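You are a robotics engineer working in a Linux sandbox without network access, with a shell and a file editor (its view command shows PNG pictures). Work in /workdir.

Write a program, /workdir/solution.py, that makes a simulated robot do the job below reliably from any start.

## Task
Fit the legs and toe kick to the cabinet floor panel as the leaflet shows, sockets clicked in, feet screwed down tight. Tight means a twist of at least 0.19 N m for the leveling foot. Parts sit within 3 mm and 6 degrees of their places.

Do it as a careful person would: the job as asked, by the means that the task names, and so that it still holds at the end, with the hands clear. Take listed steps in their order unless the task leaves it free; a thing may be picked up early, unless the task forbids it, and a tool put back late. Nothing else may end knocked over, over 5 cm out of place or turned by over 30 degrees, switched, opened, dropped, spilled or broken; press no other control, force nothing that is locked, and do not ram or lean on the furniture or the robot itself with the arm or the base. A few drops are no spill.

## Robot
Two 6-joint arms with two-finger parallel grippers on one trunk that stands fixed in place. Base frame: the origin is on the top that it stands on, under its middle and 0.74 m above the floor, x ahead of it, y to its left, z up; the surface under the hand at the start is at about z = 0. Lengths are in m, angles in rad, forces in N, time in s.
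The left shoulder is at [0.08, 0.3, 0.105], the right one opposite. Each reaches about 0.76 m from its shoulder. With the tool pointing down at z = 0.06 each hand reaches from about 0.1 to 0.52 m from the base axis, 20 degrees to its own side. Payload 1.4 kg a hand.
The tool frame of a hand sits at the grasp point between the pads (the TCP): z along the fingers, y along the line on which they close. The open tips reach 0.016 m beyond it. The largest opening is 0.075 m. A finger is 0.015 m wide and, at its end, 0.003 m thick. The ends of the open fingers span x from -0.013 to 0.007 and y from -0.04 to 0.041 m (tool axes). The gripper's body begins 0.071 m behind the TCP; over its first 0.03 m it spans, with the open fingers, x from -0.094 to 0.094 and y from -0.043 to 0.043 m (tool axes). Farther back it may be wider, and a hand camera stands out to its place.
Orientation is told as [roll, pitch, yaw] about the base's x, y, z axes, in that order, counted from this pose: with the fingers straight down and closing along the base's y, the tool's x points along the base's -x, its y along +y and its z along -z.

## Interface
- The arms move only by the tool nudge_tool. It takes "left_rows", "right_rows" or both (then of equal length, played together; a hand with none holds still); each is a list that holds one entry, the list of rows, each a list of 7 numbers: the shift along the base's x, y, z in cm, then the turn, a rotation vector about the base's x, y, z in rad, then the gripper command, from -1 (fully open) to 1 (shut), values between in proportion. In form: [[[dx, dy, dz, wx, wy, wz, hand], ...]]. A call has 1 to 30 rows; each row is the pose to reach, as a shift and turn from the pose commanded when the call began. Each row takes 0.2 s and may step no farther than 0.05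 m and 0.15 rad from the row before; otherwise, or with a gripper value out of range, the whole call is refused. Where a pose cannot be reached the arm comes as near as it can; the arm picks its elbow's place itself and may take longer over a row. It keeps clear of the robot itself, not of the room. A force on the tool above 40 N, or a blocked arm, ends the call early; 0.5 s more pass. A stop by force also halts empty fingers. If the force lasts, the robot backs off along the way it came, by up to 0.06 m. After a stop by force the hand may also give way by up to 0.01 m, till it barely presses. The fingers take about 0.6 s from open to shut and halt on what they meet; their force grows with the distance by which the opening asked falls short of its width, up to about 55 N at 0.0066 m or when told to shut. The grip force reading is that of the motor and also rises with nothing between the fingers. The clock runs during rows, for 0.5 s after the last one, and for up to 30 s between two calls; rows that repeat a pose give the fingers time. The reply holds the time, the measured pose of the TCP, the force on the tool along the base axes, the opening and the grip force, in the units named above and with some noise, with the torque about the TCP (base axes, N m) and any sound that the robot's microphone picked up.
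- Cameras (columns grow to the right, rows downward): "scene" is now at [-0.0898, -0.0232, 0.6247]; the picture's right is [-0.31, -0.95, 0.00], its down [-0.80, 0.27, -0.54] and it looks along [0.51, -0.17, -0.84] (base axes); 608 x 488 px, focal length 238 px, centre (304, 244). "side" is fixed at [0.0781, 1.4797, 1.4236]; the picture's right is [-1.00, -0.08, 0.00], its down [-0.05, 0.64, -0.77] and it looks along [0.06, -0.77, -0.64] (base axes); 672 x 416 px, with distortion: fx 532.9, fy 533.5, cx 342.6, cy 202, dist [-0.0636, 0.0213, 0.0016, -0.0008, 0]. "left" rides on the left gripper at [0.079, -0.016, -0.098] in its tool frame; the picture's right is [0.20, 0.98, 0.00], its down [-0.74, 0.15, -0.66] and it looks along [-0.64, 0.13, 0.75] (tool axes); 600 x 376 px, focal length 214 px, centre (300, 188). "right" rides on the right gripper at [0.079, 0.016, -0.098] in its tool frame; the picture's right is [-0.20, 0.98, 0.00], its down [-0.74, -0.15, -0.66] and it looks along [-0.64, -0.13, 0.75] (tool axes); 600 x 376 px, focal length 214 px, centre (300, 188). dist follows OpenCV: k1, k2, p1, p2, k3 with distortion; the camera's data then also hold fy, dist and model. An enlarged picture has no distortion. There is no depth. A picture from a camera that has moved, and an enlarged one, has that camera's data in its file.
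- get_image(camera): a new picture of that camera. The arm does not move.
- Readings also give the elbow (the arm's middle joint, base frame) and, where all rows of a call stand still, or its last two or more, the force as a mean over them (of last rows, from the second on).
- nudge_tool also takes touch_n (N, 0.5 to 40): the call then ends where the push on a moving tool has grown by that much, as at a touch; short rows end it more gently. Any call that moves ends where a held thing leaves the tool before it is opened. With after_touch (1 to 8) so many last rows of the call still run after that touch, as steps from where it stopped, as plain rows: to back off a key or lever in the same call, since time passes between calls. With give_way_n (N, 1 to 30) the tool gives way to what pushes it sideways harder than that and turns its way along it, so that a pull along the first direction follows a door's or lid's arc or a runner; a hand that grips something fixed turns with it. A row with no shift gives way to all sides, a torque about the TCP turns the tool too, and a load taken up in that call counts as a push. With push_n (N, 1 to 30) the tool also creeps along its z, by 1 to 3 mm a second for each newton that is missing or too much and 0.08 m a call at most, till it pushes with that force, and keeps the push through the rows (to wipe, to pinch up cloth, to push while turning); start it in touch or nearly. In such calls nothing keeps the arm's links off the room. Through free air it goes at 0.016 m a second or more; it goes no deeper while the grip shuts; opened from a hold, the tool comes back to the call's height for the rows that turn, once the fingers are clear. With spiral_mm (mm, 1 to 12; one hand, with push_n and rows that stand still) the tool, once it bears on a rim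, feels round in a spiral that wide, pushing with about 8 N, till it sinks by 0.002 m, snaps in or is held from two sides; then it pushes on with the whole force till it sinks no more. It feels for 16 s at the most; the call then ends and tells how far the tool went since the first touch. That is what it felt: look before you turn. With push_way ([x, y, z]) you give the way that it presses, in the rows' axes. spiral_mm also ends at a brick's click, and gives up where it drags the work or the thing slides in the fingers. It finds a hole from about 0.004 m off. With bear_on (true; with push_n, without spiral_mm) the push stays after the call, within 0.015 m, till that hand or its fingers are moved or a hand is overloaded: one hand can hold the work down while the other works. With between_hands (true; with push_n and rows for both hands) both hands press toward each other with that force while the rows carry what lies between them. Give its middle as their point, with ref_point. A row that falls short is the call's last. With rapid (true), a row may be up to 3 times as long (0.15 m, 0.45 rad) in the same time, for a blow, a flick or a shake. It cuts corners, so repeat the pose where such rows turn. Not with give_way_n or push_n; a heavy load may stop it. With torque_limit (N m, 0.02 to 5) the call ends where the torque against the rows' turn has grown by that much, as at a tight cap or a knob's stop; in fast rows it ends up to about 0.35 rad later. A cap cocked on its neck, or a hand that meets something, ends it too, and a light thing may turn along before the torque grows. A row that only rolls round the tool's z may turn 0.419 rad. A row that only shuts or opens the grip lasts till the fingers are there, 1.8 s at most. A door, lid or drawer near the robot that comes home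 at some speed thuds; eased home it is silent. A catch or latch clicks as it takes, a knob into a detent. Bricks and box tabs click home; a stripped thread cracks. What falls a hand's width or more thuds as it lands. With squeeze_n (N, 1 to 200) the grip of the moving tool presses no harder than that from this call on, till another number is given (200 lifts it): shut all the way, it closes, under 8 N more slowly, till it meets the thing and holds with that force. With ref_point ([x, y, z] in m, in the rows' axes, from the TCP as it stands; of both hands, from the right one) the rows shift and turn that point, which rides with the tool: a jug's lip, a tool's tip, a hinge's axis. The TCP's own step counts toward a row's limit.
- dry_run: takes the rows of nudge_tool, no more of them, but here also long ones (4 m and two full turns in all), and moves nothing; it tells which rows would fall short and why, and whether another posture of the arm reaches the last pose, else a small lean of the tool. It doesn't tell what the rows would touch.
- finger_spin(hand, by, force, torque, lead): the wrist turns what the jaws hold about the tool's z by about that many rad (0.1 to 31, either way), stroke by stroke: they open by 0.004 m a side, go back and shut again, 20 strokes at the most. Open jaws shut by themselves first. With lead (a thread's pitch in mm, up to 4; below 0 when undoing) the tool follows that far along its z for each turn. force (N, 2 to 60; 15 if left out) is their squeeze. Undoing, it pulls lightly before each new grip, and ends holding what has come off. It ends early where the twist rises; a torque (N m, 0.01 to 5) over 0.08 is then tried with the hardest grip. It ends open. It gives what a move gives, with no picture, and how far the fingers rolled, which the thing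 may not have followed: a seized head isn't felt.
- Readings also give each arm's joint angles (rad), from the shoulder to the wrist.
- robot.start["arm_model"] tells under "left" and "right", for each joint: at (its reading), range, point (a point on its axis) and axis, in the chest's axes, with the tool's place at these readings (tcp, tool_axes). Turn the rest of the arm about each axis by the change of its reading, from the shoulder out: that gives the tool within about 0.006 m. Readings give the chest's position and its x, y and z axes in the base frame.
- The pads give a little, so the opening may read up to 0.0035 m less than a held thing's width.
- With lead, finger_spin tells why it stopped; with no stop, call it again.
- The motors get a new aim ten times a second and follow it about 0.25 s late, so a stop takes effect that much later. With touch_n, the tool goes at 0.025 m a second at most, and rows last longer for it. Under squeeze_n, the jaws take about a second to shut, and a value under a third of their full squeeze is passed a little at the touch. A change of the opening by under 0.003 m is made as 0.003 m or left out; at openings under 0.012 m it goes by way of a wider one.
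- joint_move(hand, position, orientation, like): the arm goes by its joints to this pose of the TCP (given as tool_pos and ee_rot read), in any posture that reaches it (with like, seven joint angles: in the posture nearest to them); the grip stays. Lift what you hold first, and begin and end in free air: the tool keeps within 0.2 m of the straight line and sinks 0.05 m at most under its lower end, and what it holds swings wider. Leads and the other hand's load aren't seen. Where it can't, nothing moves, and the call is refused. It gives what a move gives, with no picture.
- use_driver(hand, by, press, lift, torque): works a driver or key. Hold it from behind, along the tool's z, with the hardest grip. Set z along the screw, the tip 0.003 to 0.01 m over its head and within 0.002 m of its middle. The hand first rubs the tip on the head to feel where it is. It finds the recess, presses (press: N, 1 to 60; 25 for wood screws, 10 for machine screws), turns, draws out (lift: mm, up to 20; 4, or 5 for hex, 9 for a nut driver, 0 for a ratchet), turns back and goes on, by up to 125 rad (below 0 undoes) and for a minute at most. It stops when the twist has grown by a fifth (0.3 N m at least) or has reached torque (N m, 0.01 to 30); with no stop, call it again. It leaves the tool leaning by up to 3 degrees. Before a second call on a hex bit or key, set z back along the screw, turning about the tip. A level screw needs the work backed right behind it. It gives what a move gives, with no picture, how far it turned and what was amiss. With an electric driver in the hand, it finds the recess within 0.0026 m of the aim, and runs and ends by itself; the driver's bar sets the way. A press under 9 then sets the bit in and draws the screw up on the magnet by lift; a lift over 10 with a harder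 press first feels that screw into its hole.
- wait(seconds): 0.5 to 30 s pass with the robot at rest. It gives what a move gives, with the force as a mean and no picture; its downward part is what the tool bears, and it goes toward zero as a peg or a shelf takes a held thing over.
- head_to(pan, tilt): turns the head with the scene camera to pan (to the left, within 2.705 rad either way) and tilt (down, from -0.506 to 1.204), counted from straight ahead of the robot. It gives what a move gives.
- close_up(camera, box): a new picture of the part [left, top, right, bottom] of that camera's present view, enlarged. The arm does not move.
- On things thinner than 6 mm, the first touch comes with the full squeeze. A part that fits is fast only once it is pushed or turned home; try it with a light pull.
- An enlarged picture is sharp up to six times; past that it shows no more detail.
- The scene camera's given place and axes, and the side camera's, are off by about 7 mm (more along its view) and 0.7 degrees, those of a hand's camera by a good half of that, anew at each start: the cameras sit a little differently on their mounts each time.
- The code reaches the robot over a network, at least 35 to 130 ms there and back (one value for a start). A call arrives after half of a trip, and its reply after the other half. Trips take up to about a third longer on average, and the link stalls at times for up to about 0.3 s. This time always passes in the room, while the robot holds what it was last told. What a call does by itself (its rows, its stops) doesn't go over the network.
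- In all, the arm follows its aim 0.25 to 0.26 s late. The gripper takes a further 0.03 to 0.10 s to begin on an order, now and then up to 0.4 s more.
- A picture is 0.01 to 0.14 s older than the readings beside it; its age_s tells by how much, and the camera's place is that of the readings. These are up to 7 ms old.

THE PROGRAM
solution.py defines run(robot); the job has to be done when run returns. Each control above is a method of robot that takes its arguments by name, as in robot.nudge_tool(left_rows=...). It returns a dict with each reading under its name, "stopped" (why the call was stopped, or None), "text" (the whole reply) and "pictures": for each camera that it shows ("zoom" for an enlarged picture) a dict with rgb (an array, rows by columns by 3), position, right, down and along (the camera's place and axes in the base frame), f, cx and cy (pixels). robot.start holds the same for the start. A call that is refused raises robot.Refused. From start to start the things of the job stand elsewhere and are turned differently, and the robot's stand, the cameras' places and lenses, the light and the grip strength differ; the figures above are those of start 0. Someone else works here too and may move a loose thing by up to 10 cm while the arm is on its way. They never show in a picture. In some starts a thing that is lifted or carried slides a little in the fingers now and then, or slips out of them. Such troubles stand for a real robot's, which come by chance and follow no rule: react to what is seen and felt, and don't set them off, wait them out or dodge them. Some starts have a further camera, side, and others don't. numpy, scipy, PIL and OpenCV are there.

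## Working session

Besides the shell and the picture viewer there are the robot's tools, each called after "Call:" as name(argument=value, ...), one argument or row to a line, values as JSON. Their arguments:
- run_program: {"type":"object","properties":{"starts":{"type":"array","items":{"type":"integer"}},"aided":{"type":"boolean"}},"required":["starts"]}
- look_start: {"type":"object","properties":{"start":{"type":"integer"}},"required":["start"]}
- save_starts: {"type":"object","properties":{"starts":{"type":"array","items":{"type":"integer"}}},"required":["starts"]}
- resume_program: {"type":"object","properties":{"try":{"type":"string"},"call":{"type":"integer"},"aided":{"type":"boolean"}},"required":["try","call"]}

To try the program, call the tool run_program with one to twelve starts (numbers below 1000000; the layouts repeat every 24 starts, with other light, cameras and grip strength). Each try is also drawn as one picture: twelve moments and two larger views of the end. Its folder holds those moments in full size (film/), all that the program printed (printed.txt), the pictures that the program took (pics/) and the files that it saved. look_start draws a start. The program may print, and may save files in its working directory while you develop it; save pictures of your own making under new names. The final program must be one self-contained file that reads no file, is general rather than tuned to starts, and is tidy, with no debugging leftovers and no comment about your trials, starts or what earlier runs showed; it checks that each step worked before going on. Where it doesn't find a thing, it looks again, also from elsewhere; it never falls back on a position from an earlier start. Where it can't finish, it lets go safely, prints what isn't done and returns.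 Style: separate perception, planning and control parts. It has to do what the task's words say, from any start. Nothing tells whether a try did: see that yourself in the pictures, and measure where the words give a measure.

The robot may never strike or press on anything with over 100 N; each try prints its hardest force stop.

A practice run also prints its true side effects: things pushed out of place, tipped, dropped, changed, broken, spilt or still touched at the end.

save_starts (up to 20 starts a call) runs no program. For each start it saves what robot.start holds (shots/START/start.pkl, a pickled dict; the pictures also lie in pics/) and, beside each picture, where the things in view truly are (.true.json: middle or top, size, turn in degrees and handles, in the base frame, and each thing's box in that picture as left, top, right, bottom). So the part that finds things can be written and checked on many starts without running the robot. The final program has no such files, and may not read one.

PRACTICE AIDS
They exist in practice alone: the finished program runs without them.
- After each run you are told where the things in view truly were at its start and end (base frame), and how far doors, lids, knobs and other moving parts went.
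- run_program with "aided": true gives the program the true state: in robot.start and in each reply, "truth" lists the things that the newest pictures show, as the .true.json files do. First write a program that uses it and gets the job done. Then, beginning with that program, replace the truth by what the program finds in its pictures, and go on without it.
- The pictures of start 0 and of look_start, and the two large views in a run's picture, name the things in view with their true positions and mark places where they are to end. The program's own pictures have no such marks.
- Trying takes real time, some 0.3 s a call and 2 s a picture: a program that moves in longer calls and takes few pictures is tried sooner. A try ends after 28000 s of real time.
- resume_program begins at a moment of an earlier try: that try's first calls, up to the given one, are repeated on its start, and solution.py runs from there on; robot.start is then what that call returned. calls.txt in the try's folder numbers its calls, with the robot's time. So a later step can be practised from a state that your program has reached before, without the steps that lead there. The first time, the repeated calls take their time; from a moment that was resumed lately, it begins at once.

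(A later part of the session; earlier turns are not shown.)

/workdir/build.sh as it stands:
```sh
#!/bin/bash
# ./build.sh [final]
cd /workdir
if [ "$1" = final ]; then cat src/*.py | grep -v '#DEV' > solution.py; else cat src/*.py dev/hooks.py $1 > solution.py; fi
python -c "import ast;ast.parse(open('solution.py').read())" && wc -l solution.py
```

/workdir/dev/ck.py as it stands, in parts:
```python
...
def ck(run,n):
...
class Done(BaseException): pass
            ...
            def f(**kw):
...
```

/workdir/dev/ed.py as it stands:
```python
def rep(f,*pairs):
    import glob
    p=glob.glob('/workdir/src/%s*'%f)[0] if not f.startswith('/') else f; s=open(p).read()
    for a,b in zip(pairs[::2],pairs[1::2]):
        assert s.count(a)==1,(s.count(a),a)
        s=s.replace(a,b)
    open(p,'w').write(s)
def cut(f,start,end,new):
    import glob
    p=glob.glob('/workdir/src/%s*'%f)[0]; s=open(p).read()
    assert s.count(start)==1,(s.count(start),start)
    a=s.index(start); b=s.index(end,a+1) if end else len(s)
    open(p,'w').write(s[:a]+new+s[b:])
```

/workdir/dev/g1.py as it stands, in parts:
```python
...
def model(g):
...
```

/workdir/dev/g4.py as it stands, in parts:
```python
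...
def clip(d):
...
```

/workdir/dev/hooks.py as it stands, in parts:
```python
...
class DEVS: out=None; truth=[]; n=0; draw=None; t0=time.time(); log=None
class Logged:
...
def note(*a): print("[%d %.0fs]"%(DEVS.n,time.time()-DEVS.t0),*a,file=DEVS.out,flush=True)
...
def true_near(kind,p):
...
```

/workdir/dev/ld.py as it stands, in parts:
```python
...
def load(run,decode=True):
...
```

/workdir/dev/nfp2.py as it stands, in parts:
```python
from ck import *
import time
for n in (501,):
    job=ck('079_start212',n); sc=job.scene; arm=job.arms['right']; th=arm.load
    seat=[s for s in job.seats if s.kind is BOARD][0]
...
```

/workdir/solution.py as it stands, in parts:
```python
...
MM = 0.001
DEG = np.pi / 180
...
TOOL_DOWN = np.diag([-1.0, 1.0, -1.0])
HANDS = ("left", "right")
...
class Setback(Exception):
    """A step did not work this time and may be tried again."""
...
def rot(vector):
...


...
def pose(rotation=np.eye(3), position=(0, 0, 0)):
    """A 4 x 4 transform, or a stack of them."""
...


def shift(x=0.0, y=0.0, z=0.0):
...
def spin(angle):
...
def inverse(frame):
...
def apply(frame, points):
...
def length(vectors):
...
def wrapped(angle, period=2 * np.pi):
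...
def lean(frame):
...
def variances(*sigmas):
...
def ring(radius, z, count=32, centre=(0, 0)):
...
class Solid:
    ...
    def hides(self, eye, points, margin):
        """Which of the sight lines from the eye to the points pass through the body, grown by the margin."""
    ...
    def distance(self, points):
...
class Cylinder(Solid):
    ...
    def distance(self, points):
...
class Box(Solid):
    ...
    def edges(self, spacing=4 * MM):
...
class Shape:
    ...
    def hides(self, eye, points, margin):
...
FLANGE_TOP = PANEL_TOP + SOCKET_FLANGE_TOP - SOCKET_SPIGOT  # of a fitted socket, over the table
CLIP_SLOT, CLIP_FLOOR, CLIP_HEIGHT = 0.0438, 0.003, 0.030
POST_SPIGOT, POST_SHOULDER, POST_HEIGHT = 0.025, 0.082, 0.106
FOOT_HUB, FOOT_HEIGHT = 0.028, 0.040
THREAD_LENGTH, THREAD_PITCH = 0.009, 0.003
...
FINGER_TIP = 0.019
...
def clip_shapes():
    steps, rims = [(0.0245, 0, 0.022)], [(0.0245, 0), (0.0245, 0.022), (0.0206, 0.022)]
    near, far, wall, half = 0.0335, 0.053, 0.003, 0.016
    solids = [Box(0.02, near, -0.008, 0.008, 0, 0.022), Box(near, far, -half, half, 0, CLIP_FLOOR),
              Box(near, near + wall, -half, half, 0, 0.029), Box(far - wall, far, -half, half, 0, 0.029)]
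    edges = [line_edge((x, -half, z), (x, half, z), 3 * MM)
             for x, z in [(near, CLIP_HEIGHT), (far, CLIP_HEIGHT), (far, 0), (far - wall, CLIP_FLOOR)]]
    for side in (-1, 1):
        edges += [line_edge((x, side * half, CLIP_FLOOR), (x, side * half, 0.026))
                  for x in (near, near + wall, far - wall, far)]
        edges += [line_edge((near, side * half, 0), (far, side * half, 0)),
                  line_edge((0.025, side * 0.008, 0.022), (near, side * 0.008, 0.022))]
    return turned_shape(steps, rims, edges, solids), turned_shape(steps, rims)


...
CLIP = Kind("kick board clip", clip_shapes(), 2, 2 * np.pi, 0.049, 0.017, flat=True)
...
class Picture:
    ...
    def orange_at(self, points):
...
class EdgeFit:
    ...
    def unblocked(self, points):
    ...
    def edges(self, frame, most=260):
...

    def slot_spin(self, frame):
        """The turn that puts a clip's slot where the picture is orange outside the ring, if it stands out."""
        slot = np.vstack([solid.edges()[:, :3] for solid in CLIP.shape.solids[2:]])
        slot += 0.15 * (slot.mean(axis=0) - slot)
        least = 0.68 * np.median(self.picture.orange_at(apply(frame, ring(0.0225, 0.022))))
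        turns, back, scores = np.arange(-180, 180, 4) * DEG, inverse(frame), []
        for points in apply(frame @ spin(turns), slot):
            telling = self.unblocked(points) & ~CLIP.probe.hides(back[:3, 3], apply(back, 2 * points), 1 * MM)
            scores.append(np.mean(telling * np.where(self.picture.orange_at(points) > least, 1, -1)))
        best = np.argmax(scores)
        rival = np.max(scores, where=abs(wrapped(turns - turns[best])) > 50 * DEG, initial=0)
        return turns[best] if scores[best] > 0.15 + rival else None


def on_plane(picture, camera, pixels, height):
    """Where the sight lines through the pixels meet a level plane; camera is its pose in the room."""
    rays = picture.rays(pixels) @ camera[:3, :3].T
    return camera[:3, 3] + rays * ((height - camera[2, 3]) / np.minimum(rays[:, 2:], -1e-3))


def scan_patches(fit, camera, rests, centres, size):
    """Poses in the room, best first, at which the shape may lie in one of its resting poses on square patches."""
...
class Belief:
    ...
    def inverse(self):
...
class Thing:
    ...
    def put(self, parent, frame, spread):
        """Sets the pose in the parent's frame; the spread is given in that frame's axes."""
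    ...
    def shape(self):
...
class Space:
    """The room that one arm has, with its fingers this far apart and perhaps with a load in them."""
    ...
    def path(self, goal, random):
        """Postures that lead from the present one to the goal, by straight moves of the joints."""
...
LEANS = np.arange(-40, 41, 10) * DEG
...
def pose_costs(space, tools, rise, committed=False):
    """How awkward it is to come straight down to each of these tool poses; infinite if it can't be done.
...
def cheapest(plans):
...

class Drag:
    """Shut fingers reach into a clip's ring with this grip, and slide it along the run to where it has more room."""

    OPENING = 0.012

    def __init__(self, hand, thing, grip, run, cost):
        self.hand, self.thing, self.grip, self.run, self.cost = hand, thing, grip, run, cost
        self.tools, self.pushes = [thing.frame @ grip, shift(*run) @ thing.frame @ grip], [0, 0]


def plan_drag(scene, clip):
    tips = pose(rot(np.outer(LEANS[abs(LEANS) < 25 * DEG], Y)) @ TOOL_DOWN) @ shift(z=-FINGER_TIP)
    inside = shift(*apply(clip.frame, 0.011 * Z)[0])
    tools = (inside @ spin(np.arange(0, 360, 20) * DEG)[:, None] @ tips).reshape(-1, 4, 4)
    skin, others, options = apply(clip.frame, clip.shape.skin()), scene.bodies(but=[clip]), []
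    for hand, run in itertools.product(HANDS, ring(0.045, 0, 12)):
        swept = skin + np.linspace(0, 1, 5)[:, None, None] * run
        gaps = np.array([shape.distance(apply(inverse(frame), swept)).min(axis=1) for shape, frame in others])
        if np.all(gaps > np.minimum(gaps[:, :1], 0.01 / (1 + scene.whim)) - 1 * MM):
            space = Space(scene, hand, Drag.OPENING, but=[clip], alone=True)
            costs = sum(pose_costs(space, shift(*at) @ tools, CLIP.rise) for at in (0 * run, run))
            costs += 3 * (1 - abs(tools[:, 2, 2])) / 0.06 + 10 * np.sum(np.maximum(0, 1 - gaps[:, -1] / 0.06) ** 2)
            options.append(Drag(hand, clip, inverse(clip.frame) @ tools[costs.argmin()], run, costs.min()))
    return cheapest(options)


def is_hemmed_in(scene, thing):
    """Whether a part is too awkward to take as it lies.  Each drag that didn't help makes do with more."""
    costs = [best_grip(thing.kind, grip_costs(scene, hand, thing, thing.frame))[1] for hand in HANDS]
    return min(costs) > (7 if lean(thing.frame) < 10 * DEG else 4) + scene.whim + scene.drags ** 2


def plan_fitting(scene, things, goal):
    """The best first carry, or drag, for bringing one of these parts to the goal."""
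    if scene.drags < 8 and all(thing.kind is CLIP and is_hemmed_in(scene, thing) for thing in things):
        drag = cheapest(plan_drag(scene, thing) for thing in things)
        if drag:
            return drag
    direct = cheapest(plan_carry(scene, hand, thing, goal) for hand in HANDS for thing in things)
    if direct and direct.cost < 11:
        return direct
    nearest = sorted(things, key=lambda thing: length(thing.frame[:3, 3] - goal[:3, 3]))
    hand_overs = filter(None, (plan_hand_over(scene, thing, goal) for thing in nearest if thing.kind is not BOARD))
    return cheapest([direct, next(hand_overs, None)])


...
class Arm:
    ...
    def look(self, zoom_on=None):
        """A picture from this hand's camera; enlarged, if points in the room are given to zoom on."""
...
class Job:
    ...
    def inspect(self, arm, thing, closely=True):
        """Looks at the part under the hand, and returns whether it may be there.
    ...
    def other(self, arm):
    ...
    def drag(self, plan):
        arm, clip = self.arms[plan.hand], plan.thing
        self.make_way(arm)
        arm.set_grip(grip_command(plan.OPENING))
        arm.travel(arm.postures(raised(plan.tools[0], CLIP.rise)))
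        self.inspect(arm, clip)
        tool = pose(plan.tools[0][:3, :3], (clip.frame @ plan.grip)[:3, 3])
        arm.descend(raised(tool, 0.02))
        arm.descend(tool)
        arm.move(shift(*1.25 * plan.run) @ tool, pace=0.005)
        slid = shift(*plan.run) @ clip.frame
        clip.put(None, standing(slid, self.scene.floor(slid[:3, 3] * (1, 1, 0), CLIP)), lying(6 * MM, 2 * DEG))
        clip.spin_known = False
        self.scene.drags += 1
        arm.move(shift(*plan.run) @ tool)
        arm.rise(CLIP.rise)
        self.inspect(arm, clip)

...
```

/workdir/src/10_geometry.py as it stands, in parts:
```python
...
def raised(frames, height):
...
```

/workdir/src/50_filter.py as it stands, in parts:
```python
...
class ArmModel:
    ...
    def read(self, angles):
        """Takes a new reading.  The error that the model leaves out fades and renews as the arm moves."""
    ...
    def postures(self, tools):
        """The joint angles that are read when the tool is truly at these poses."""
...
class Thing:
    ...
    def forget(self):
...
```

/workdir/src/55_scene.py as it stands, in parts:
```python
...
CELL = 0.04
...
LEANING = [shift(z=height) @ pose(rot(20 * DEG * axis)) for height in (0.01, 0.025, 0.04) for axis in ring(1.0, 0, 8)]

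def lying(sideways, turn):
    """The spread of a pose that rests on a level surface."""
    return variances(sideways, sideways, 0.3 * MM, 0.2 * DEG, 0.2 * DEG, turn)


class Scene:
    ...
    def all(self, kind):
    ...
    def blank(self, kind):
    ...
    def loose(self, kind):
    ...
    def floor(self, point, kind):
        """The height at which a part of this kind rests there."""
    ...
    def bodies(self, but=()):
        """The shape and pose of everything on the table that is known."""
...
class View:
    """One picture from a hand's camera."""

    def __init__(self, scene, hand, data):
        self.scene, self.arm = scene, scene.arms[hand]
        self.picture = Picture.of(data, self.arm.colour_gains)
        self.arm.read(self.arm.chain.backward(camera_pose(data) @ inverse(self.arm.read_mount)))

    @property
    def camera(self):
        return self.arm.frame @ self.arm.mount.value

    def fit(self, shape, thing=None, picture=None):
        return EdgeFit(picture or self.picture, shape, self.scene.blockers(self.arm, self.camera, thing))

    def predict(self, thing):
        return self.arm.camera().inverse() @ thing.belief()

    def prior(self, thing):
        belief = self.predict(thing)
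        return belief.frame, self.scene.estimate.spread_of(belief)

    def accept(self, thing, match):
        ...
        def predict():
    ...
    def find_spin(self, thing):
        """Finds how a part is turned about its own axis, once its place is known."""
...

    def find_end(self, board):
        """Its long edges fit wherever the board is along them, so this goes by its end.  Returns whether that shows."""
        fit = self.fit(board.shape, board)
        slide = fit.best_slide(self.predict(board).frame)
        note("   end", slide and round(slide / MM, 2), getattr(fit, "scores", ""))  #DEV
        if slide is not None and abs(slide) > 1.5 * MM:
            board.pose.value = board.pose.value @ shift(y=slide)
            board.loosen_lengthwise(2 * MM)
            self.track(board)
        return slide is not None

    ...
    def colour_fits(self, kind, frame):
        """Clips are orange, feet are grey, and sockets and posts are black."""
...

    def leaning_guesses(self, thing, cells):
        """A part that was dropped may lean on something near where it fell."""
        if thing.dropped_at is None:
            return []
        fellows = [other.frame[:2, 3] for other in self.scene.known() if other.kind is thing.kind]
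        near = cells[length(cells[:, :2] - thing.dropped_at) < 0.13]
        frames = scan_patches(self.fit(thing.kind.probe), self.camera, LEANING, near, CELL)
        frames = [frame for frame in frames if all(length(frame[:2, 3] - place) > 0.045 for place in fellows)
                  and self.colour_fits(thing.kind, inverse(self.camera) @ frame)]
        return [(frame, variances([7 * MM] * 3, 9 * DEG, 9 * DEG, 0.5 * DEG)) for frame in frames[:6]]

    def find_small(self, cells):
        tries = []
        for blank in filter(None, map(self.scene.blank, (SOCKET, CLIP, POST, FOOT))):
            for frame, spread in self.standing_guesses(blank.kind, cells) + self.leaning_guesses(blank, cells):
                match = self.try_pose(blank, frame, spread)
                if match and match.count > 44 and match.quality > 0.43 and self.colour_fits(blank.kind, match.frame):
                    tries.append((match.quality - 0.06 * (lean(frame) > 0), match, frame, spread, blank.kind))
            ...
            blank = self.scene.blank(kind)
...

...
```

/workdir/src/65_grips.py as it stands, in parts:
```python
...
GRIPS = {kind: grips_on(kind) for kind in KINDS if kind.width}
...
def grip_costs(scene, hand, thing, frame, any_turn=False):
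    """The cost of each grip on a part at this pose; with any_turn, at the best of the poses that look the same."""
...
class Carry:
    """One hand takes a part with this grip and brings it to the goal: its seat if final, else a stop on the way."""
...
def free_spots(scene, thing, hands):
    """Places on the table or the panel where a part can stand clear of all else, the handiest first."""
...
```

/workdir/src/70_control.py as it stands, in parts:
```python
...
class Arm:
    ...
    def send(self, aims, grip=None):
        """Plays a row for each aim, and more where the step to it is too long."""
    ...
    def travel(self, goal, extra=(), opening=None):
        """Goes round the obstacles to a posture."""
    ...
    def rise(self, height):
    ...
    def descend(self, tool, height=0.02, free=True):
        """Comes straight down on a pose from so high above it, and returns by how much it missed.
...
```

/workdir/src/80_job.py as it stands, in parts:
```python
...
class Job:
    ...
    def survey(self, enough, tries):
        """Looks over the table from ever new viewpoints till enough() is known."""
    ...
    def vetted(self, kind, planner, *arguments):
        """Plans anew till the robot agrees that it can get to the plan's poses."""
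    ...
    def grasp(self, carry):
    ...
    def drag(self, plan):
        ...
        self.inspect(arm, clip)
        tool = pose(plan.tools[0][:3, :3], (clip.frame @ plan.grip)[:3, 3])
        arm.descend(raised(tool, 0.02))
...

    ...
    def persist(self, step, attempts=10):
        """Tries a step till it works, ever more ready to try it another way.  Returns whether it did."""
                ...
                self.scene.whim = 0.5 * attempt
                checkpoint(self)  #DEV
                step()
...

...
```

```bash
cd /workdir; cp -r src src_bak_12; cp solution.py solution_final_080.py; cd dev; cat > e1.py <<'E'
from ed import *
rep('20','''CLIP_SLOT, CLIP_FLOOR, CLIP_HEIGHT = 0.0438, 0.003, 0.030
''','''CLIP_SLOT, CLIP_FLOOR, CLIP_HEIGHT = 0.0438, 0.003, 0.030
RING_RADIUS, RING_HEIGHT = 0.0245, 0.022
''',
'''    steps, rims = [(0.0245, 0, 0.022)], [(0.0245, 0), (0.0245, 0.022), (0.0206, 0.022)]
''','''    steps, rims = [(RING_RADIUS, 0, RING_HEIGHT)], [(RING_RADIUS, 0), (RING_RADIUS, RING_HEIGHT), (0.0206, RING_HEIGHT)]
''')
cut('40','    def slot_spin(self, frame):','\n\ndef on_plane','''    def slot_scores(self, frame, turns):
        """For each turn of a clip, how orange the picture is outside the ring where its slot would be."""
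        slot = np.vstack([solid.edges()[:, :3] for solid in CLIP.shape.solids[2:]])
        slot += 0.15 * (slot.mean(axis=0) - slot)
        least = 0.68 * np.median(self.picture.orange_at(apply(frame, ring(0.0225, RING_HEIGHT))))
        back, scores = inverse(frame), []
        for points in apply(frame @ spin(turns), slot):
            telling = self.unblocked(points) & ~CLIP.probe.hides(back[:3, 3], apply(back, 2 * points), 1 * MM)
            scores.append(np.mean(telling * np.where(self.picture.orange_at(points) > least, 1, -1)))
        return np.array(scores)

    def slot_spin(self, frame):
        """The turn at which a clip's slot shows, if it stands out."""
        turns = np.arange(-180, 180, 4) * DEG
        scores = self.slot_scores(frame, turns)
        best = scores.argmax()
        rival = np.max(scores, where=abs(wrapped(turns - turns[best])) > 50 * DEG, initial=0)
        return turns[best] if scores[best] > 0.15 + rival else None
''')
rep('50','''    @property
    def known(self):
        return self.pose''','''    @property
    def on_edge(self):
        return lean(self.frame) > 60 * DEG

    @property
    def known(self):
        return self.pose''')
rep('55','''

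def lying(sideways''','''ON_EDGE = spin(np.arange(0, 360, 15) * DEG) @ pose(rot(90 * DEG * X), (0, RING_HEIGHT / 2, RING_RADIUS))
FLIP = pose(rot(np.pi * X), RING_HEIGHT * Z)


def lying(sideways''',
'''    def find_end(self, board):''','''    def find_top(self, clip):
        """The ring of a clip on its edge looks the same from both sides, but the slot stands out beyond its top.

        Turns the clip's pose over if need be, and returns whether the picture tells.
        """
        frame, fit = self.predict(clip).frame, self.fit(CLIP.shape, clip)
        turns = np.arange(-180, 180, 4) * DEG
        kept, flipped = (fit.slot_scores(face, turns).max() for face in (frame, frame @ FLIP))
        note("top", round(kept, 2), round(flipped, 2))  #DEV
        if flipped > kept:
            clip.put(None, clip.frame @ FLIP, lying(1.5 * MM, 3 * DEG))
            self.find_spin(clip)
        return abs(kept - flipped) > 0.1

    def find_end(self, board):''')
cut('55','    def leaning_guesses','    def find_small','''    def fallen_guesses(self, thing, cells):
        """Near where it fell, a part that was dropped may lean on something, and a clip may stand on its edge."""
        if thing.dropped_at is None:
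            return []
        fellows = [other.frame[:2, 3] for other in self.scene.known() if other.kind is thing.kind]
        near = cells[length(cells[:, :2] - thing.dropped_at) < 0.13]
        ways, guesses = [(LEANING, near, variances([7 * MM] * 3, 9 * DEG, 9 * DEG, 0.5 * DEG))], []
        if thing.kind is CLIP:
            ways.append((ON_EDGE, [cell + self.scene.floor(cell, CLIP) * Z for cell in near], lying(5 * MM, 8 * DEG)))
        for rests, centres, spread in ways:
            frames = scan_patches(self.fit(thing.kind.probe), self.camera, rests, centres, CELL)
            guesses += [(frame, spread) for frame in frames
                        if all(length(frame[:2, 3] - place) > 0.045 for place in fellows)
                        and self.colour_fits(thing.kind, inverse(self.camera) @ frame)][:6]
        return guesses

''')
rep('55','self.leaning_guesses(','self.fallen_guesses(')
cut('65','class Drag:','def is_hemmed_in','''class Drag:
    """Shut fingers come down to this pose at a clip, and go along the run; the clip goes this share of the way."""

    OPENING = 0.012

    def __init__(self, hand, thing, tool, run, cost, share=1.0):
        self.hand, self.thing, self.run, self.cost, self.share = hand, thing, run, cost, share
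        self.grip, self.tools, self.pushes = inverse(thing.frame) @ tool, [tool, shift(*run) @ tool], [0, 0]


def best_stroke(scene, hand, clip, point, run):
    """The tool's pose with which shut fingertips best come down to the point and go along the run, and its cost."""
    tips = pose(rot(np.outer(LEANS[abs(LEANS) < 25 * DEG], Y)) @ TOOL_DOWN) @ shift(z=-FINGER_TIP)
    tools = (shift(*point) @ spin(np.arange(0, 360, 20) * DEG)[:, None] @ tips).reshape(-1, 4, 4)
    space = Space(scene, hand, Drag.OPENING, but=[clip], alone=True)
    costs = sum(pose_costs(space, shift(*at) @ tools, CLIP.rise) for at in (0 * run, run))
    costs += 3 * (1 - abs(tools[:, 2, 2])) / 0.06
    return tools[costs.argmin()], costs.min()


def plan_slide(scene, clip):
    """A drag that reaches into a clip's ring and slides it to where it has more room."""
    skin, others, options = apply(clip.frame, clip.shape.skin()), scene.bodies(but=[clip]), []
    for hand, run in itertools.product(HANDS, ring(0.045, 0, 12)):
        swept = skin + np.linspace(0, 1, 5)[:, None, None] * run
        gaps = np.array([shape.distance(apply(inverse(frame), swept)).min(axis=1) for shape, frame in others])
        if np.all(gaps > np.minimum(gaps[:, :1], 0.01 / (1 + scene.whim)) - 1 * MM):
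            tool, cost = best_stroke(scene, hand, clip, apply(clip.frame, RING_HEIGHT / 2 * Z)[0], run)
            options.append(Drag(hand, clip, tool, run, cost + 10 * np.sum(np.maximum(0, 1 - gaps[:, -1] / 0.06) ** 2)))
    return cheapest(options)


def plan_tipping(scene, clip):
    """A drag that pushes high on a clip that stands on its edge, so that it tips onto its underside."""
    point, run = apply(clip.frame, (RING_HEIGHT + 0.018) * Z)[0] + 0.014 * Z, -0.042 * clip.frame[:3, 2] * (1, 1, 0)
    strokes = {hand: best_stroke(scene, hand, clip, point, run) for hand in HANDS}
    return cheapest(Drag(hand, clip, tool, run, cost, RING_RADIUS / 0.042) for hand, (tool, cost) in strokes.items())


''')
rep('65','    return min(costs) > (7 if','    return thing.on_edge or min(costs) > (7 if',
'        drag = cheapest(plan_drag(scene, thing) for thing in things)','        drag = cheapest((plan_tipping if thing.on_edge else plan_slide)(scene, thing) for thing in things)')
rep('80','''        self.inspect(arm, clip)
        tool = pose(plan.tools[0]''','''        self.inspect(arm, clip)
        if clip.on_edge and not arm.look(zoom_on=apply(clip.frame, CLIP.shape.corners)).find_top(clip):
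            raise Setback("the picture doesn't tell which side of the clip is its top")
        if clip.on_edge and clip.frame[:3, 2] @ plan.run > 0:
            return
        tool = pose(plan.tools[0]''',
'slid = shift(*plan.run) @ clip.frame','slid = shift(*plan.share * plan.run) @ clip.frame')
E
python e1.py; cd ..; ./build.sh; awk 'length>120 && !/#DEV/' src/*.py; grep -n "plan_drag\|leaning_guesses" src/*.py dev/hooks.py; sed -n 1,14p src/55_scene.py; python - <<'E'
import json
print(json.load(open('/workdir/shots/1011/pics/000_left.true.json'))if __import__('os').path.exists('/workdir/shots/1011/pics/000_left.true.json') else __import__('glob').glob('/workdir/shots/1011/*/*')[:6])
E
```

```text
2758 solution.py


# ======================================================================================
# Perception: the scene, and what one picture tells about it
# ======================================================================================

CELL = 0.04
CELLS = np.array(list(itertools.product(np.arange(-0.1, 0.66, CELL), np.arange(-0.7, 0.71, CELL), [0.0])))
FIT_FLOOR = variances([0.15 * MM] * 3, [0.12 * DEG] * 3)
LEANING = [shift(z=height) @ pose(rot(20 * DEG * axis)) for height in (0.01, 0.025, 0.04) for axis in ring(1.0, 0, 8)]
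ON_EDGE = spin(np.arange(0, 360, 15) * DEG) @ pose(rot(90 * DEG * X), (0, RING_HEIGHT / 2, RING_RADIUS))
FLIP = pose(rot(np.pi * X), RING_HEIGHT * Z)


{'time_s': 0.0, 'things': [{'name': 'leg post', 'centre': [0.21, -0.425, 0.057], 'size': [0.036, 0.036, 0.106], 'yaw': -90.0, 'tilt': 0, 'foot_top_z': [0.004, 0.11]}, {'name': 'leg post', 'centre': [0.28, -0.425, 0.057], 'size': [0.036, 0.036, 0.106], 'yaw': -90.0, 'tilt': 0, 'foot_top_z': [0.004, 0.11]}, {'name': 'leg post', 'centre': [0.35, -0.425, 0.057], 'size': [0.036, 0.036, 0.106], 'yaw': -90.0, 'tilt': 0, 'foot_top_z': [0.004, 0.11]}, {'name': 'leg post', 'centre': [0.42, -0.425, 0.057], 'size': [0.036, 0.036, 0.106], 'yaw': -90.0, 'tilt': 0, 'foot_top_z': [0.004, 0.11]}, {'name': 'kick board clip', 'centre': [0.383, 0.155, 0.015], 'size': [0.049, 0.076, 0.03], 'yaw': -98.0, 'tilt': 0, 'foot_top_z': [0.0, 0.03], 'box': [99, 7, 180, 120]}, {'name': 'kick board clip', 'centre': [0.486, 0.231, 0.015], 'size': [0.049, 0.076, 0.03], 'yaw': -94.0, 'tilt': 0, 'foot_top_z': [0.0, 0.03], 'box': [214, 138, 261, 206]}, {'name': 'toe kick board', 'centre': [0.365, 0.08, 0.042], 'size': [0.38, 0.012, 0.076], 'yaw': 0.0, 'tilt': 0, 'foot_top_z': [0.004, 0.08], 'box': [0, 0, 133, 239]}, {'name': 'leg socket', 'centre': [0.122, 0.125, 0.019], 'size': [0.054, 0.054, 0.038], 'yaw': -91.0, 'tilt': 0, 'foot_top_z': [0.0, 0.038]}, {'name': 'leveling foot', 'centre': [0.106, -0.465, 0.02], 'size': [0.054, 0.054, 0.04], 'yaw': -71.0, 'tilt': 0, 'foot_top_z': [0.0, 0.04]}, {'name': 'leg socket', 'centre': [0.135, 0.214, 0.019], 'size': [0.054, 0.054, 0.038], 'yaw': -70.0, 'tilt': 0, 'foot_top_z': [0.0, 0.038]}, {'name': 'leveling foot', 'centre': [0.192, -0.537, 0.02], 'size': [0.054, 0.054, 0.04], 'yaw': -100.0, 'tilt': 0, 'foot_top_z':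 [0.0, 0.04]}, {'name': 'leg socket', 'centre': [0.263, 0.159, 0.019], 'size': [0.054, 0.054, 0.038], 'yaw': -62.0, 'tilt': 0, 'foot_top_z': [0.0, 0.038]}, {'name': 'leveling foot', 'centre': [0.298, -0.516, 0.02], 'size': [0.054, 0.054, 0.04], 'yaw': -79.0, 'tilt': 0, 'foot_top_z': [0.0, 0.04]}, {'name': 'leg socket', 'centre': [0.291, 0.249, 0.019], 'size': [0.054, 0.054, 0.038], 'yaw': -32.0, 'tilt': 0, 'foot_top_z': [0.0, 0.038]}, {'name': 'leveling foot', 'centre': [0.29, -0.605, 0.02], 'size': [0.054, 0.054, 0.04], 'yaw': -83.0, 'tilt': 0, 'foot_top_z': [0.0, 0.04]}, {'name': 'screw box', 'centre': [0.358, -0.891, 0.238], 'size': [0.105, 0.07, 0.06], 'yaw': -86.0, 'tilt': 0, 'foot_top_z': [0.208, 0.268]}]}
```

```bash
cd /workdir/dev; cat > e1.py <<'E'
from ed import *
rep('65','''        self.grip, self.tools, self.pushes = inverse(thing.frame) @ tool, [tool, shift(*run) @ tool], [0, 0]
''','''        self.seen_at, self.tools, self.pushes = thing.frame[:3, 3], [tool, shift(*run) @ tool], [0, 0]
''')
rep('80','tool = pose(plan.tools[0][:3, :3], (clip.frame @ plan.grip)[:3, 3])','tool = shift(*clip.frame[:3, 3] - plan.seen_at) @ plan.tools[0]')
E
python e1.py; cat > edge.py <<'E'

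def run(robot):
    robot=Logged(robot); job=Job(robot); sc=job.scene
    job.persist(job.calibrate,4); job.persist(job.take_stock,4)
    rnd=np.random.default_rng(int(1e4*abs(robot.start['left_tool_pos'][0]+robot.start['right_ee_rot'][1]))); good=0
    def stand_on_edge():
        grips,own=GRIPS[CLIP]; opts=[]
        for thing in sc.loose(CLIP):
            if thing.on_edge: continue
            for hand in HANDS:
                costs=grip_costs(sc,hand,thing,thing.frame)+own
                space=Space(sc,hand,0.075,but=[thing],alone=True)
                spots=free_spots(sc,thing,[hand])[:14]
                for i,j in np.argwhere(np.isfinite(costs)):
                    g=grips[i,j]
                    if abs(g[1,1])>0.99 and -g[0,2]>0.45:
                        a=rnd.choice([-1,1])*12*DEG
                        goals=np.array(spots)[:,None]@spin(np.arange(0,360,20)*DEG)@shift(z=0.029)@pose(rot(-83*DEG*Y))@spin(a)
                        c=pose_costs(space,goals@g,0.045); c=c+rnd.uniform(0,6,c.shape)
                        if np.isfinite(c).any(): opts.append((c.min()+0.3*costs[i,j],hand,thing,g,goals.reshape(-1,4,4)[c.argmin()]))
        if not opts: raise Setback('no way to stand it on edge')
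        _,hand,thing,g,goal=min(opts,key=lambda o:o[0]); arm=job.arms[hand]
        carry=Carry(hand,thing,g,goal,0,False); plain=job.vetted
        Job.vetted,keep=(lambda s,*a: carry),Job.vetted
        try: job.grasp(carry)
        finally: Job.vetted=keep
        arm.rise(0.05)
        g=inverse(thing.pose.value)
        arm.travel(arm.postures(raised(goal@g,0.045))); arm.descend(raised(goal@g,0.003),0.04)
        arm.send(np.array([arm.aim]*5),-1.0); 
        arm.load=job.carry=None; thing.dropped_at=arm.model.frame[:2,3]; thing.forget()
        arm.rise(0.06); arm.look(); note('DROP',goal[:3,3],true_near(CLIP,goal[:3,3])); DEVS.at=goal[:3,3]
    def right_it():
        job.survey(lambda: not sc.blank(CLIP),14)
        if sc.blank(CLIP): raise Setback('not found')
        for _ in range(4):
            things=[t for t in sc.loose(CLIP) if t.on_edge]
            if not things: return
            plan=job.vetted(CLIP,plan_fitting,things,sc.panel.frame@job.seats[4].on_panel)
            note('TIP',plan.hand,plan.thing.frame[:3,3],plan.run,plan.cost); job.drag(plan); note('AFTER',true_near(CLIP,DEVS.at))
        raise Setback('still on edge')
    for k in range(4):
        if not job.persist(stand_on_edge,3): break
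        ok=job.persist(right_it,5); t=true_near(CLIP,DEVS.at); print('round',k,ok,t and t['tilt'])
        if not ok: break
E
cd ..; ./build.sh dev/edge.py
```

```text
2803 solution.py
```

Call:
run_program(
  starts=[230,1011,1083,1091],
  aided=true,
)

```text
start 230: the program ran to its end; ended at 88 s after 41 calls; force stops 0; side effects: none; picture: runs/081_start230/film.png
truly, at the start (base frame, m): leg post middle [0.21, -0.425, 0.057], turned -90.0 degrees; leg post middle [0.28, -0.425, 0.057], turned -90.0 degrees; leg post middle [0.35, -0.425, 0.057], turned -90.0 degrees; leg post middle [0.42, -0.425, 0.057], turned -90.0 degrees; kick board clip middle [0.422, 0.165, 0.015], turned -64.0 degrees; kick board clip middle [0.453, 0.268, 0.015], turned -117.0 degrees; toe kick board middle [0.365, 0.08, 0.042], turned 0.0 degrees; leg socket middle [0.116, 0.038, 0.019], turned -128.0 degrees; leveling foot middle [0.197, -0.497, 0.02], turned -94.0 degrees; leg socket middle [0.175, 0.164, 0.019], turned -82.0 degrees; leveling foot middle [0.206, -0.611, 0.02], turned -104.0 degrees; leg socket middle [0.294, 0.154, 0.019], turned -79.0 degrees; leveling foot middle [0.4, -0.548, 0.02], turned -96.0 degrees; leg socket middle [0.302, 0.283, 0.019], turned -74.0 degrees; leveling foot middle [0.31, -0.568, 0.02], turned -78.0 degrees; screw box middle [0.358, -0.891, 0.238], turned -86.0 degrees
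truly, at the end (base frame, m): leg post middle [0.21, -0.425, 0.057], turned -90.0 degrees; leg post middle [0.28, -0.425, 0.057], turned -90.0 degrees; leg post middle [0.35, -0.425, 0.057], turned -90.0 degrees; leg post middle [0.42, -0.425, 0.057], turned -90.0 degrees; kick board clip middle [0.422, 0.165, 0.015], turned -64.0 degrees; kick board clip middle [0.453, 0.268, 0.015], turned -117.0 degrees; toe kick board middle [0.365, 0.08, 0.042], turned 0.0 degrees; leg socket middle [0.116, 0.038, 0.019], turned -128.0 degrees; leveling foot middle [0.197, -0.497, 0.02], turned -94.0 degrees; leg socket middle [0.175, 0.164, 0.019], turned -82.0 degrees; leveling foot middle [0.206, -0.611, 0.02], turned -104.0 degrees; leg socket middle [0.294, 0.154, 0.019], turned -79.0 degrees; leveling foot middle [0.4, -0.548, 0.02], turned -96.0 degrees; leg socket middle [0.302, 0.283, 0.019], turned -74.0 degrees; leveling foot middle [0.31, -0.568, 0.02], turned -78.0 degrees; cabinet floor panel middle [0.3, -0.17, 0.009], turned -90.0 degrees
Setback: no way to stand it on edge
Setback: no way to stand it on edge
Setback: no way to stand it on edge

start 1011: the program ran to its end; ended at 125 s after 56 calls; force stops 0; side effects: none; picture: runs/081_start1011/film.png
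truly, at the start (base frame, m): leg post middle [0.21, -0.425, 0.057], turned -90.0 degrees; leg post middle [0.28, -0.425, 0.057], turned -90.0 degrees; leg post middle [0.35, -0.425, 0.057], turned -90.0 degrees; leg post middle [0.42, -0.425, 0.057], turned -90.0 degrees; kick board clip middle [0.383, 0.155, 0.015], turned -98.0 degrees; kick board clip middle [0.486, 0.231, 0.015], turned -94.0 degrees; toe kick board middle [0.365, 0.08, 0.042], turned 0.0 degrees; leg socket middle [0.122, 0.125, 0.019], turned -91.0 degrees; leveling foot middle [0.106, -0.465, 0.02], turned -71.0 degrees; leg socket middle [0.135, 0.214, 0.019], turned -70.0 degrees; leveling foot middle [0.192, -0.537, 0.02], turned -100.0 degrees; leg socket middle [0.263, 0.159, 0.019], turned -62.0 degrees; leveling foot middle [0.298, -0.516, 0.02], turned -79.0 degrees; leg socket middle [0.291, 0.249, 0.019], turned -32.0 degrees; leveling foot middle [0.29, -0.605, 0.02], turned -83.0 degrees; screw box middle [0.358, -0.891, 0.238], turned -86.0 degrees
truly, at the end (base frame, m): leg post middle [0.21, -0.425, 0.057], turned -90.0 degrees; leg post middle [0.28, -0.425, 0.057], turned -90.0 degrees; leg post middle [0.35, -0.425, 0.057], turned -90.0 degrees; leg post middle [0.42, -0.425, 0.057], turned -90.0 degrees; kick board clip middle [0.383, 0.155, 0.015], turned -98.0 degrees; kick board clip middle [0.486, 0.231, 0.015], turned -94.0 degrees; toe kick board middle [0.365, 0.08, 0.042], turned 0.0 degrees; leg socket middle [0.122, 0.125, 0.019], turned -91.0 degrees; leveling foot middle [0.106, -0.465, 0.02], turned -71.0 degrees; leg socket middle [0.135, 0.214, 0.019], turned -70.0 degrees; leveling foot middle [0.192, -0.537, 0.02], turned -100.0 degrees; leg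 socket middle [0.263, 0.159, 0.019], turned -62.0 degrees; leveling foot middle [0.298, -0.516, 0.02], turned -79.0 degrees; leg socket middle [0.291, 0.249, 0.019], turned -32.0 degrees; leveling foot middle [0.29, -0.605, 0.02], turned -83.0 degrees; cabinet floor panel middle [0.3, -0.17, 0.009], turned -90.0 degrees
Setback: no way to stand it on edge
Setback: no way to stand it on edge
Setback: no way to stand it on edge

start 1083: the program ran to its end; ended at 188 s after 86 calls; force stops 0; side effects: none; picture: runs/081_start1083/film.png
truly, at the start (base frame, m): leg post middle [0.21, -0.425, 0.057], turned -90.0 degrees; leg post middle [0.28, -0.425, 0.057], turned -90.0 degrees; leg post middle [0.35, -0.425, 0.057], turned -90.0 degrees; leg post middle [0.42, -0.425, 0.057], turned -90.0 degrees; kick board clip middle [0.383, 0.155, 0.015], turned -98.0 degrees; kick board clip middle [0.486, 0.231, 0.015], turned -94.0 degrees; toe kick board middle [0.365, 0.08, 0.042], turned 0.0 degrees; leg socket middle [0.122, 0.125, 0.019], turned -91.0 degrees; leveling foot middle [0.106, -0.465, 0.02], turned -71.0 degrees; leg socket middle [0.135, 0.214, 0.019], turned -70.0 degrees; leveling foot middle [0.192, -0.537, 0.02], turned -100.0 degrees; leg socket middle [0.263, 0.159, 0.019], turned -62.0 degrees; leveling foot middle [0.298, -0.516, 0.02], turned -79.0 degrees; leg socket middle [0.291, 0.249, 0.019], turned -32.0 degrees; leveling foot middle [0.29, -0.605, 0.02], turned -83.0 degrees; screw box middle [0.358, -0.891, 0.238], turned -86.0 degrees
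truly, at the end (base frame, m): leg post middle [0.21, -0.425, 0.057], turned -90.0 degrees; leg post middle [0.28, -0.425, 0.057], turned -90.0 degrees; leg post middle [0.35, -0.425, 0.057], turned -90.0 degrees; leg post middle [0.42, -0.425, 0.057], turned -90.0 degrees; kick board clip middle [0.383, 0.155, 0.015], turned -98.0 degrees; kick board clip middle [0.486, 0.231, 0.015], turned -94.0 degrees; toe kick board middle [0.365, 0.08, 0.042], turned 0.0 degrees; leg socket middle [0.122, 0.125, 0.019], turned -91.0 degrees; leveling foot middle [0.106, -0.465, 0.02], turned -71.0 degrees; leg socket middle [0.135, 0.214, 0.019], turned -70.0 degrees; leveling foot middle [0.192, -0.537, 0.02], turned -100.0 degrees; leg socket middle [0.263, 0.159, 0.019], turned -62.0 degrees; leveling foot middle [0.298, -0.516, 0.02], turned -79.0 degrees; leg socket middle [0.291, 0.249, 0.019], turned -32.0 degrees; leveling foot middle [0.29, -0.605, 0.02], turned -83.0 degrees; screw box middle [0.358, -0.891, 0.238], turned -86.0 degrees
Setback: the panel can't be found
Setback: no way to stand it on edge
Setback: no way to stand it on edge
Setback: no way to stand it on edge

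start 1091: the program ran to its end; ended at 90 s after 39 calls; force stops 0; side effects: none; picture: runs/081_start1091/film.png
truly, at the start (base frame, m): leg post middle [0.21, -0.225, 0.057], turned -90.0 degrees; leg post middle [0.28, -0.225, 0.057], turned -90.0 degrees; leg post middle [0.35, -0.225, 0.057], turned -90.0 degrees; leg post middle [0.42, -0.225, 0.057], turned -90.0 degrees; kick board clip middle [0.356, 0.35, 0.015], turned -95.0 degrees; kick board clip middle [0.39, 0.475, 0.015], turned -87.0 degrees; toe kick board middle [0.365, 0.28, 0.042], turned 0.0 degrees; leg socket middle [0.183, 0.339, 0.019], turned -100.0 degrees; leveling foot middle [0.13, -0.222, 0.02], turned -91.0 degrees; leg socket middle [0.196, 0.488, 0.019], turned -44.0 degrees; leveling foot middle [0.206, -0.321, 0.02], turned -100.0 degrees; leg socket middle [0.27, 0.369, 0.019], turned -83.0 degrees; leveling foot middle [0.412, -0.33, 0.02], turned -113.0 degrees; leg socket middle [0.294, 0.469, 0.019], turned -59.0 degrees; leveling foot middle [0.257, -0.436, 0.02], turned -94.0 degrees; cabinet floor panel middle [0.3, 0.03, 0.009], turned -90.0 degrees
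truly, at the end (base frame, m): leg post middle [0.21, -0.225, 0.057], turned -90.0 degrees; leg post middle [0.28, -0.225, 0.057], turned -90.0 degrees; leg post middle [0.35, -0.225, 0.057], turned -90.0 degrees; leg post middle [0.42, -0.225, 0.057], turned -90.0 degrees; kick board clip middle [0.356, 0.35, 0.015], turned -95.0 degrees; kick board clip middle [0.39, 0.475, 0.015], turned -87.0 degrees; toe kick board middle [0.365, 0.28, 0.042], turned 0.0 degrees; leg socket middle [0.183, 0.339, 0.019], turned -100.0 degrees; leveling foot middle [0.13, -0.222, 0.02], turned -91.0 degrees; leg socket middle [0.196, 0.488, 0.019], turned -44.0 degrees; leveling foot middle [0.206, -0.321, 0.02], turned -100.0 degrees; leg socket middle [0.27, 0.369, 0.019], turned -83.0 degrees; leveling foot middle [0.412, -0.33, 0.02], turned -113.0 degrees; leg socket middle [0.294, 0.469, 0.019], turned -59.0 degrees; leveling foot middle [0.257, -0.436, 0.02], turned -94.0 degrees; screw box middle [0.358, -0.691, 0.238], turned -86.0 degrees
Setback: no way to stand it on edge
Setback: no way to stand it on edge
Setback: no way to stand it on edge
```

```bash
cd /workdir/dev; python - <<'E'
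s=open('edge.py').read()
a=s.index("                    if abs(g[1,1])>0.99"); b=s.index("        if not opts")
s=s[:a]+'''                    if abs(LEANS[j])>0.5 and 0.35<abs(g[0,1])<0.9 and rnd.random()<0.5:
                        axis=g[:3,1]; R=min((pose(rot(s*82*DEG*axis)) for s in (-1,1)),key=lambda R:(R@g)[2,2])
                        low=apply(R,CLIP.shape.skin())[:,2].min()
                        goals=np.array(spots)[:,None]@spin(np.arange(0,360,30)*DEG)@shift(z=0.002-low)@R
                        c=pose_costs(space,goals@g,0.045); c=c+rnd.uniform(0,6,c.shape)
                        if np.isfinite(c).any(): opts.append((c.min()+0.3*costs[i,j],hand,thing,g,goals.reshape(-1,4,4)[c.argmin()]))
'''+s[b:]
s=s.replace("def run(robot):\n    robot=Logged(robot); job=Job(robot); sc=job.scene\n    job.persist(job.calibrate,4); job.persist(job.take_stock,4)\n","def run(robot):\n    robot=Logged(robot); job=Job(robot)\n    job.persist(job.calibrate,4); job.persist(job.take_stock,4); rounds(job,robot)\ndef rounds(job,robot):\n    sc=job.scene\n")
s=s.replace("        carry=Carry(hand","        note('PLAN',len(opts),hand,goal[:3,3])\n        carry=Carry(hand")
open('edge.py','w').write(s)
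E
cat > x.py <<'E'
from ck import *
exec(open('edge.py').read())
import time
for run_ in ('081_start230','081_start1011','081_start1091'):
    n=max(int(f.split('_')[-1][:-4]) for f in glob.glob('/workdir/runs/%s/ck_*.pkl'%run_))
    job=ck(run_,n); 
    class R: start={'left_tool_pos':[.4],'right_ee_rot':[0,0]}
    def stop(*a): raise Done
    job.grasp=stop
    t=time.time()
    try: rounds(job,R)
    except Done: pass
    print(time.time()-t)
E
sed -i 's/checkpoint(self)  #DEV/checkpoint(self)  #DEV/' ../src/80_job.py; python - <<'E'
s=open('/workdir/dev/x.py').read().replace("import time","import time\ncheckpoint=lambda j:0\nimport ck as C; C.checkpoint=checkpoint")
open('/workdir/dev/x.py','w').write(s)
E
python x.py 2>&1 | tail
```

```text
[41 0s] PLAN 6 left [ 0.1  -0.1   0.06]
0.35182619094848633
[56 0s] PLAN 6 left [0.44 0.24 0.05]
0.34442758560180664
[39 0s] PLAN 5 left [0.36 0.34 0.06]
0.31957077980041504
```

```bash
cd /workdir; ./build.sh dev/edge.py
```

```text
2807 solution.py
```

Call:
run_program(
  starts=[230,1011,1091],
  aided=true,
)

```text
start 230: the program ran to its end; ended at 376 s after 192 calls; force stops 0; side effects: none; picture: runs/082_start230/film.png
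truly, at the start (base frame, m): leg post middle [0.21, -0.425, 0.057], turned -90.0 degrees; leg post middle [0.28, -0.425, 0.057], turned -90.0 degrees; leg post middle [0.35, -0.425, 0.057], turned -90.0 degrees; leg post middle [0.42, -0.425, 0.057], turned -90.0 degrees; kick board clip middle [0.422, 0.165, 0.015], turned -64.0 degrees; kick board clip middle [0.453, 0.268, 0.015], turned -117.0 degrees; toe kick board middle [0.365, 0.08, 0.042], turned 0.0 degrees; leg socket middle [0.116, 0.038, 0.019], turned -128.0 degrees; leveling foot middle [0.197, -0.497, 0.02], turned -94.0 degrees; leg socket middle [0.175, 0.164, 0.019], turned -82.0 degrees; leveling foot middle [0.206, -0.611, 0.02], turned -104.0 degrees; leg socket middle [0.294, 0.154, 0.019], turned -79.0 degrees; leveling foot middle [0.4, -0.548, 0.02], turned -96.0 degrees; leg socket middle [0.302, 0.283, 0.019], turned -74.0 degrees; leveling foot middle [0.31, -0.568, 0.02], turned -78.0 degrees; screw box middle [0.358, -0.891, 0.238], turned -86.0 degrees
truly, at the end (base frame, m): leg post middle [0.21, -0.425, 0.057], turned -90.0 degrees; leg post middle [0.28, -0.425, 0.057], turned -90.0 degrees; leg post middle [0.35, -0.425, 0.057], turned -90.0 degrees; leg post middle [0.42, -0.425, 0.057], turned -90.0 degrees; kick board clip middle [0.094, -0.048, 0.015], turned -140.0 degrees; kick board clip middle [0.427, 0.264, 0.015], turned 116.0 degrees; toe kick board middle [0.365, 0.08, 0.042], turned 0.0 degrees; leg socket middle [0.116, 0.038, 0.019], turned -128.0 degrees; leveling foot middle [0.197, -0.497, 0.02], turned -94.0 degrees; leg socket middle [0.175, 0.164, 0.019], turned -82.0 degrees; leveling foot middle [0.206, -0.611, 0.02], turned -104.0 degrees; leg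 socket middle [0.294, 0.154, 0.019], turned -79.0 degrees; leveling foot middle [0.4, -0.548, 0.02], turned -96.0 degrees; leg socket middle [0.302, 0.283, 0.019], turned -74.0 degrees; leveling foot middle [0.31, -0.568, 0.02], turned -78.0 degrees; cabinet floor panel middle [0.3, -0.17, 0.009], turned -90.0 degrees
Setback: the kick board clip is not where it was
round 0 True 90
Setback: the kick board clip is not where it was
Setback: the kick board clip is not where it was
round 1 True 0
round 2 True 0
round 3 True 0

start 1011: the program ran to its end; ended at 362 s after 197 calls; force stops 0; side effects: none; picture: runs/082_start1011/film.png
truly, at the start (base frame, m): leg post middle [0.21, -0.425, 0.057], turned -90.0 degrees; leg post middle [0.28, -0.425, 0.057], turned -90.0 degrees; leg post middle [0.35, -0.425, 0.057], turned -90.0 degrees; leg post middle [0.42, -0.425, 0.057], turned -90.0 degrees; kick board clip middle [0.383, 0.155, 0.015], turned -98.0 degrees; kick board clip middle [0.486, 0.231, 0.015], turned -94.0 degrees; toe kick board middle [0.365, 0.08, 0.042], turned 0.0 degrees; leg socket middle [0.122, 0.125, 0.019], turned -91.0 degrees; leveling foot middle [0.106, -0.465, 0.02], turned -71.0 degrees; leg socket middle [0.135, 0.214, 0.019], turned -70.0 degrees; leveling foot middle [0.192, -0.537, 0.02], turned -100.0 degrees; leg socket middle [0.263, 0.159, 0.019], turned -62.0 degrees; leveling foot middle [0.298, -0.516, 0.02], turned -79.0 degrees; leg socket middle [0.291, 0.249, 0.019], turned -32.0 degrees; leveling foot middle [0.29, -0.605, 0.02], turned -83.0 degrees; screw box middle [0.358, -0.891, 0.238], turned -86.0 degrees
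truly, at the end (base frame, m): leg post middle [0.21, -0.425, 0.057], turned -90.0 degrees; leg post middle [0.28, -0.425, 0.057], turned -90.0 degrees; leg post middle [0.35, -0.425, 0.057], turned -90.0 degrees; leg post middle [0.42, -0.425, 0.057], turned -90.0 degrees; kick board clip middle [0.033, -0.063, 0.015], turned -49.0 degrees; kick board clip middle [0.084, -0.158, 0.015], turned 11.0 degrees; toe kick board middle [0.365, 0.08, 0.042], turned 0.0 degrees; leg socket middle [0.122, 0.125, 0.019], turned -91.0 degrees; leveling foot middle [0.106, -0.465, 0.02], turned -71.0 degrees; leg socket middle [0.135, 0.214, 0.019], turned -70.0 degrees; leg socket middle [0.263, 0.159, 0.019], turned -62.0 degrees; leveling foot middle [0.298, -0.516, 0.02], turned -79.0 degrees; leg socket middle [0.291, 0.249, 0.019], turned -32.0 degrees; cabinet floor panel middle [0.3, -0.17, 0.009], turned -90.0 degrees
Setback: the kick board clip is not where it was
round 0 True 0
Setback: no way to stand it on edge
Setback: the kick board clip is not where it was
Setback: the kick board clip is not where it was
Setback: the picture doesn't tell which side of the clip is its top
round 1 True 0
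Setback: no way to stand it on edge
Setback: joint 4 at its end (1 is at the shoulder)
Setback: no way to stand it on edge

start 1091: the program ran to its end; ended at 198 s after 145 calls; force stops 0; side effects: none; picture: runs/082_start1091/film.png
truly, at the start (base frame, m): leg post middle [0.21, -0.225, 0.057], turned -90.0 degrees; leg post middle [0.28, -0.225, 0.057], turned -90.0 degrees; leg post middle [0.35, -0.225, 0.057], turned -90.0 degrees; leg post middle [0.42, -0.225, 0.057], turned -90.0 degrees; kick board clip middle [0.356, 0.35, 0.015], turned -95.0 degrees; kick board clip middle [0.39, 0.475, 0.015], turned -87.0 degrees; toe kick board middle [0.365, 0.28, 0.042], turned 0.0 degrees; leg socket middle [0.183, 0.339, 0.019], turned -100.0 degrees; leveling foot middle [0.13, -0.222, 0.02], turned -91.0 degrees; leg socket middle [0.196, 0.488, 0.019], turned -44.0 degrees; leveling foot middle [0.206, -0.321, 0.02], turned -100.0 degrees; leg socket middle [0.27, 0.369, 0.019], turned -83.0 degrees; leveling foot middle [0.412, -0.33, 0.02], turned -113.0 degrees; leg socket middle [0.294, 0.469, 0.019], turned -59.0 degrees; leveling foot middle [0.257, -0.436, 0.02], turned -94.0 degrees; cabinet floor panel middle [0.3, 0.03, 0.009], turned -90.0 degrees
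truly, at the end (base frame, m): leg post middle [0.21, -0.225, 0.057], turned -90.0 degrees; leg post middle [0.28, -0.225, 0.057], turned -90.0 degrees; leg post middle [0.35, -0.225, 0.057], turned -90.0 degrees; leg post middle [0.42, -0.225, 0.057], turned -90.0 degrees; kick board clip middle [0.263, 0.13, 0.04], turned 129.0 degrees; kick board clip middle [0.39, 0.475, 0.015], turned -87.0 degrees; toe kick board middle [0.365, 0.28, 0.042], turned 0.0 degrees; leg socket middle [0.183, 0.339, 0.019], turned -100.0 degrees; leveling foot middle [0.13, -0.222, 0.02], turned -91.0 degrees; leg socket middle [0.196, 0.488, 0.019], turned -44.0 degrees; leveling foot middle [0.206, -0.321, 0.02], turned -100.0 degrees; leg socket middle [0.27, 0.369, 0.019], turned -83.0 degrees; leveling foot middle [0.412, -0.33, 0.02], turned -113.0 degrees; leg socket middle [0.294, 0.469, 0.019], turned -59.0 degrees; leveling foot middle [0.257, -0.436, 0.02], turned -94.0 degrees; cabinet floor panel middle [0.3, 0.03, 0.009], turned -90.0 degrees
Setback: the picture doesn't tell which side of the clip is its top
Setback: the picture doesn't tell which side of the clip is its top
Setback: the picture doesn't tell which side of the clip is its top
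Setback: still on edge
Setback: the picture doesn't tell which side of the clip is its top
round 0 False 90
```

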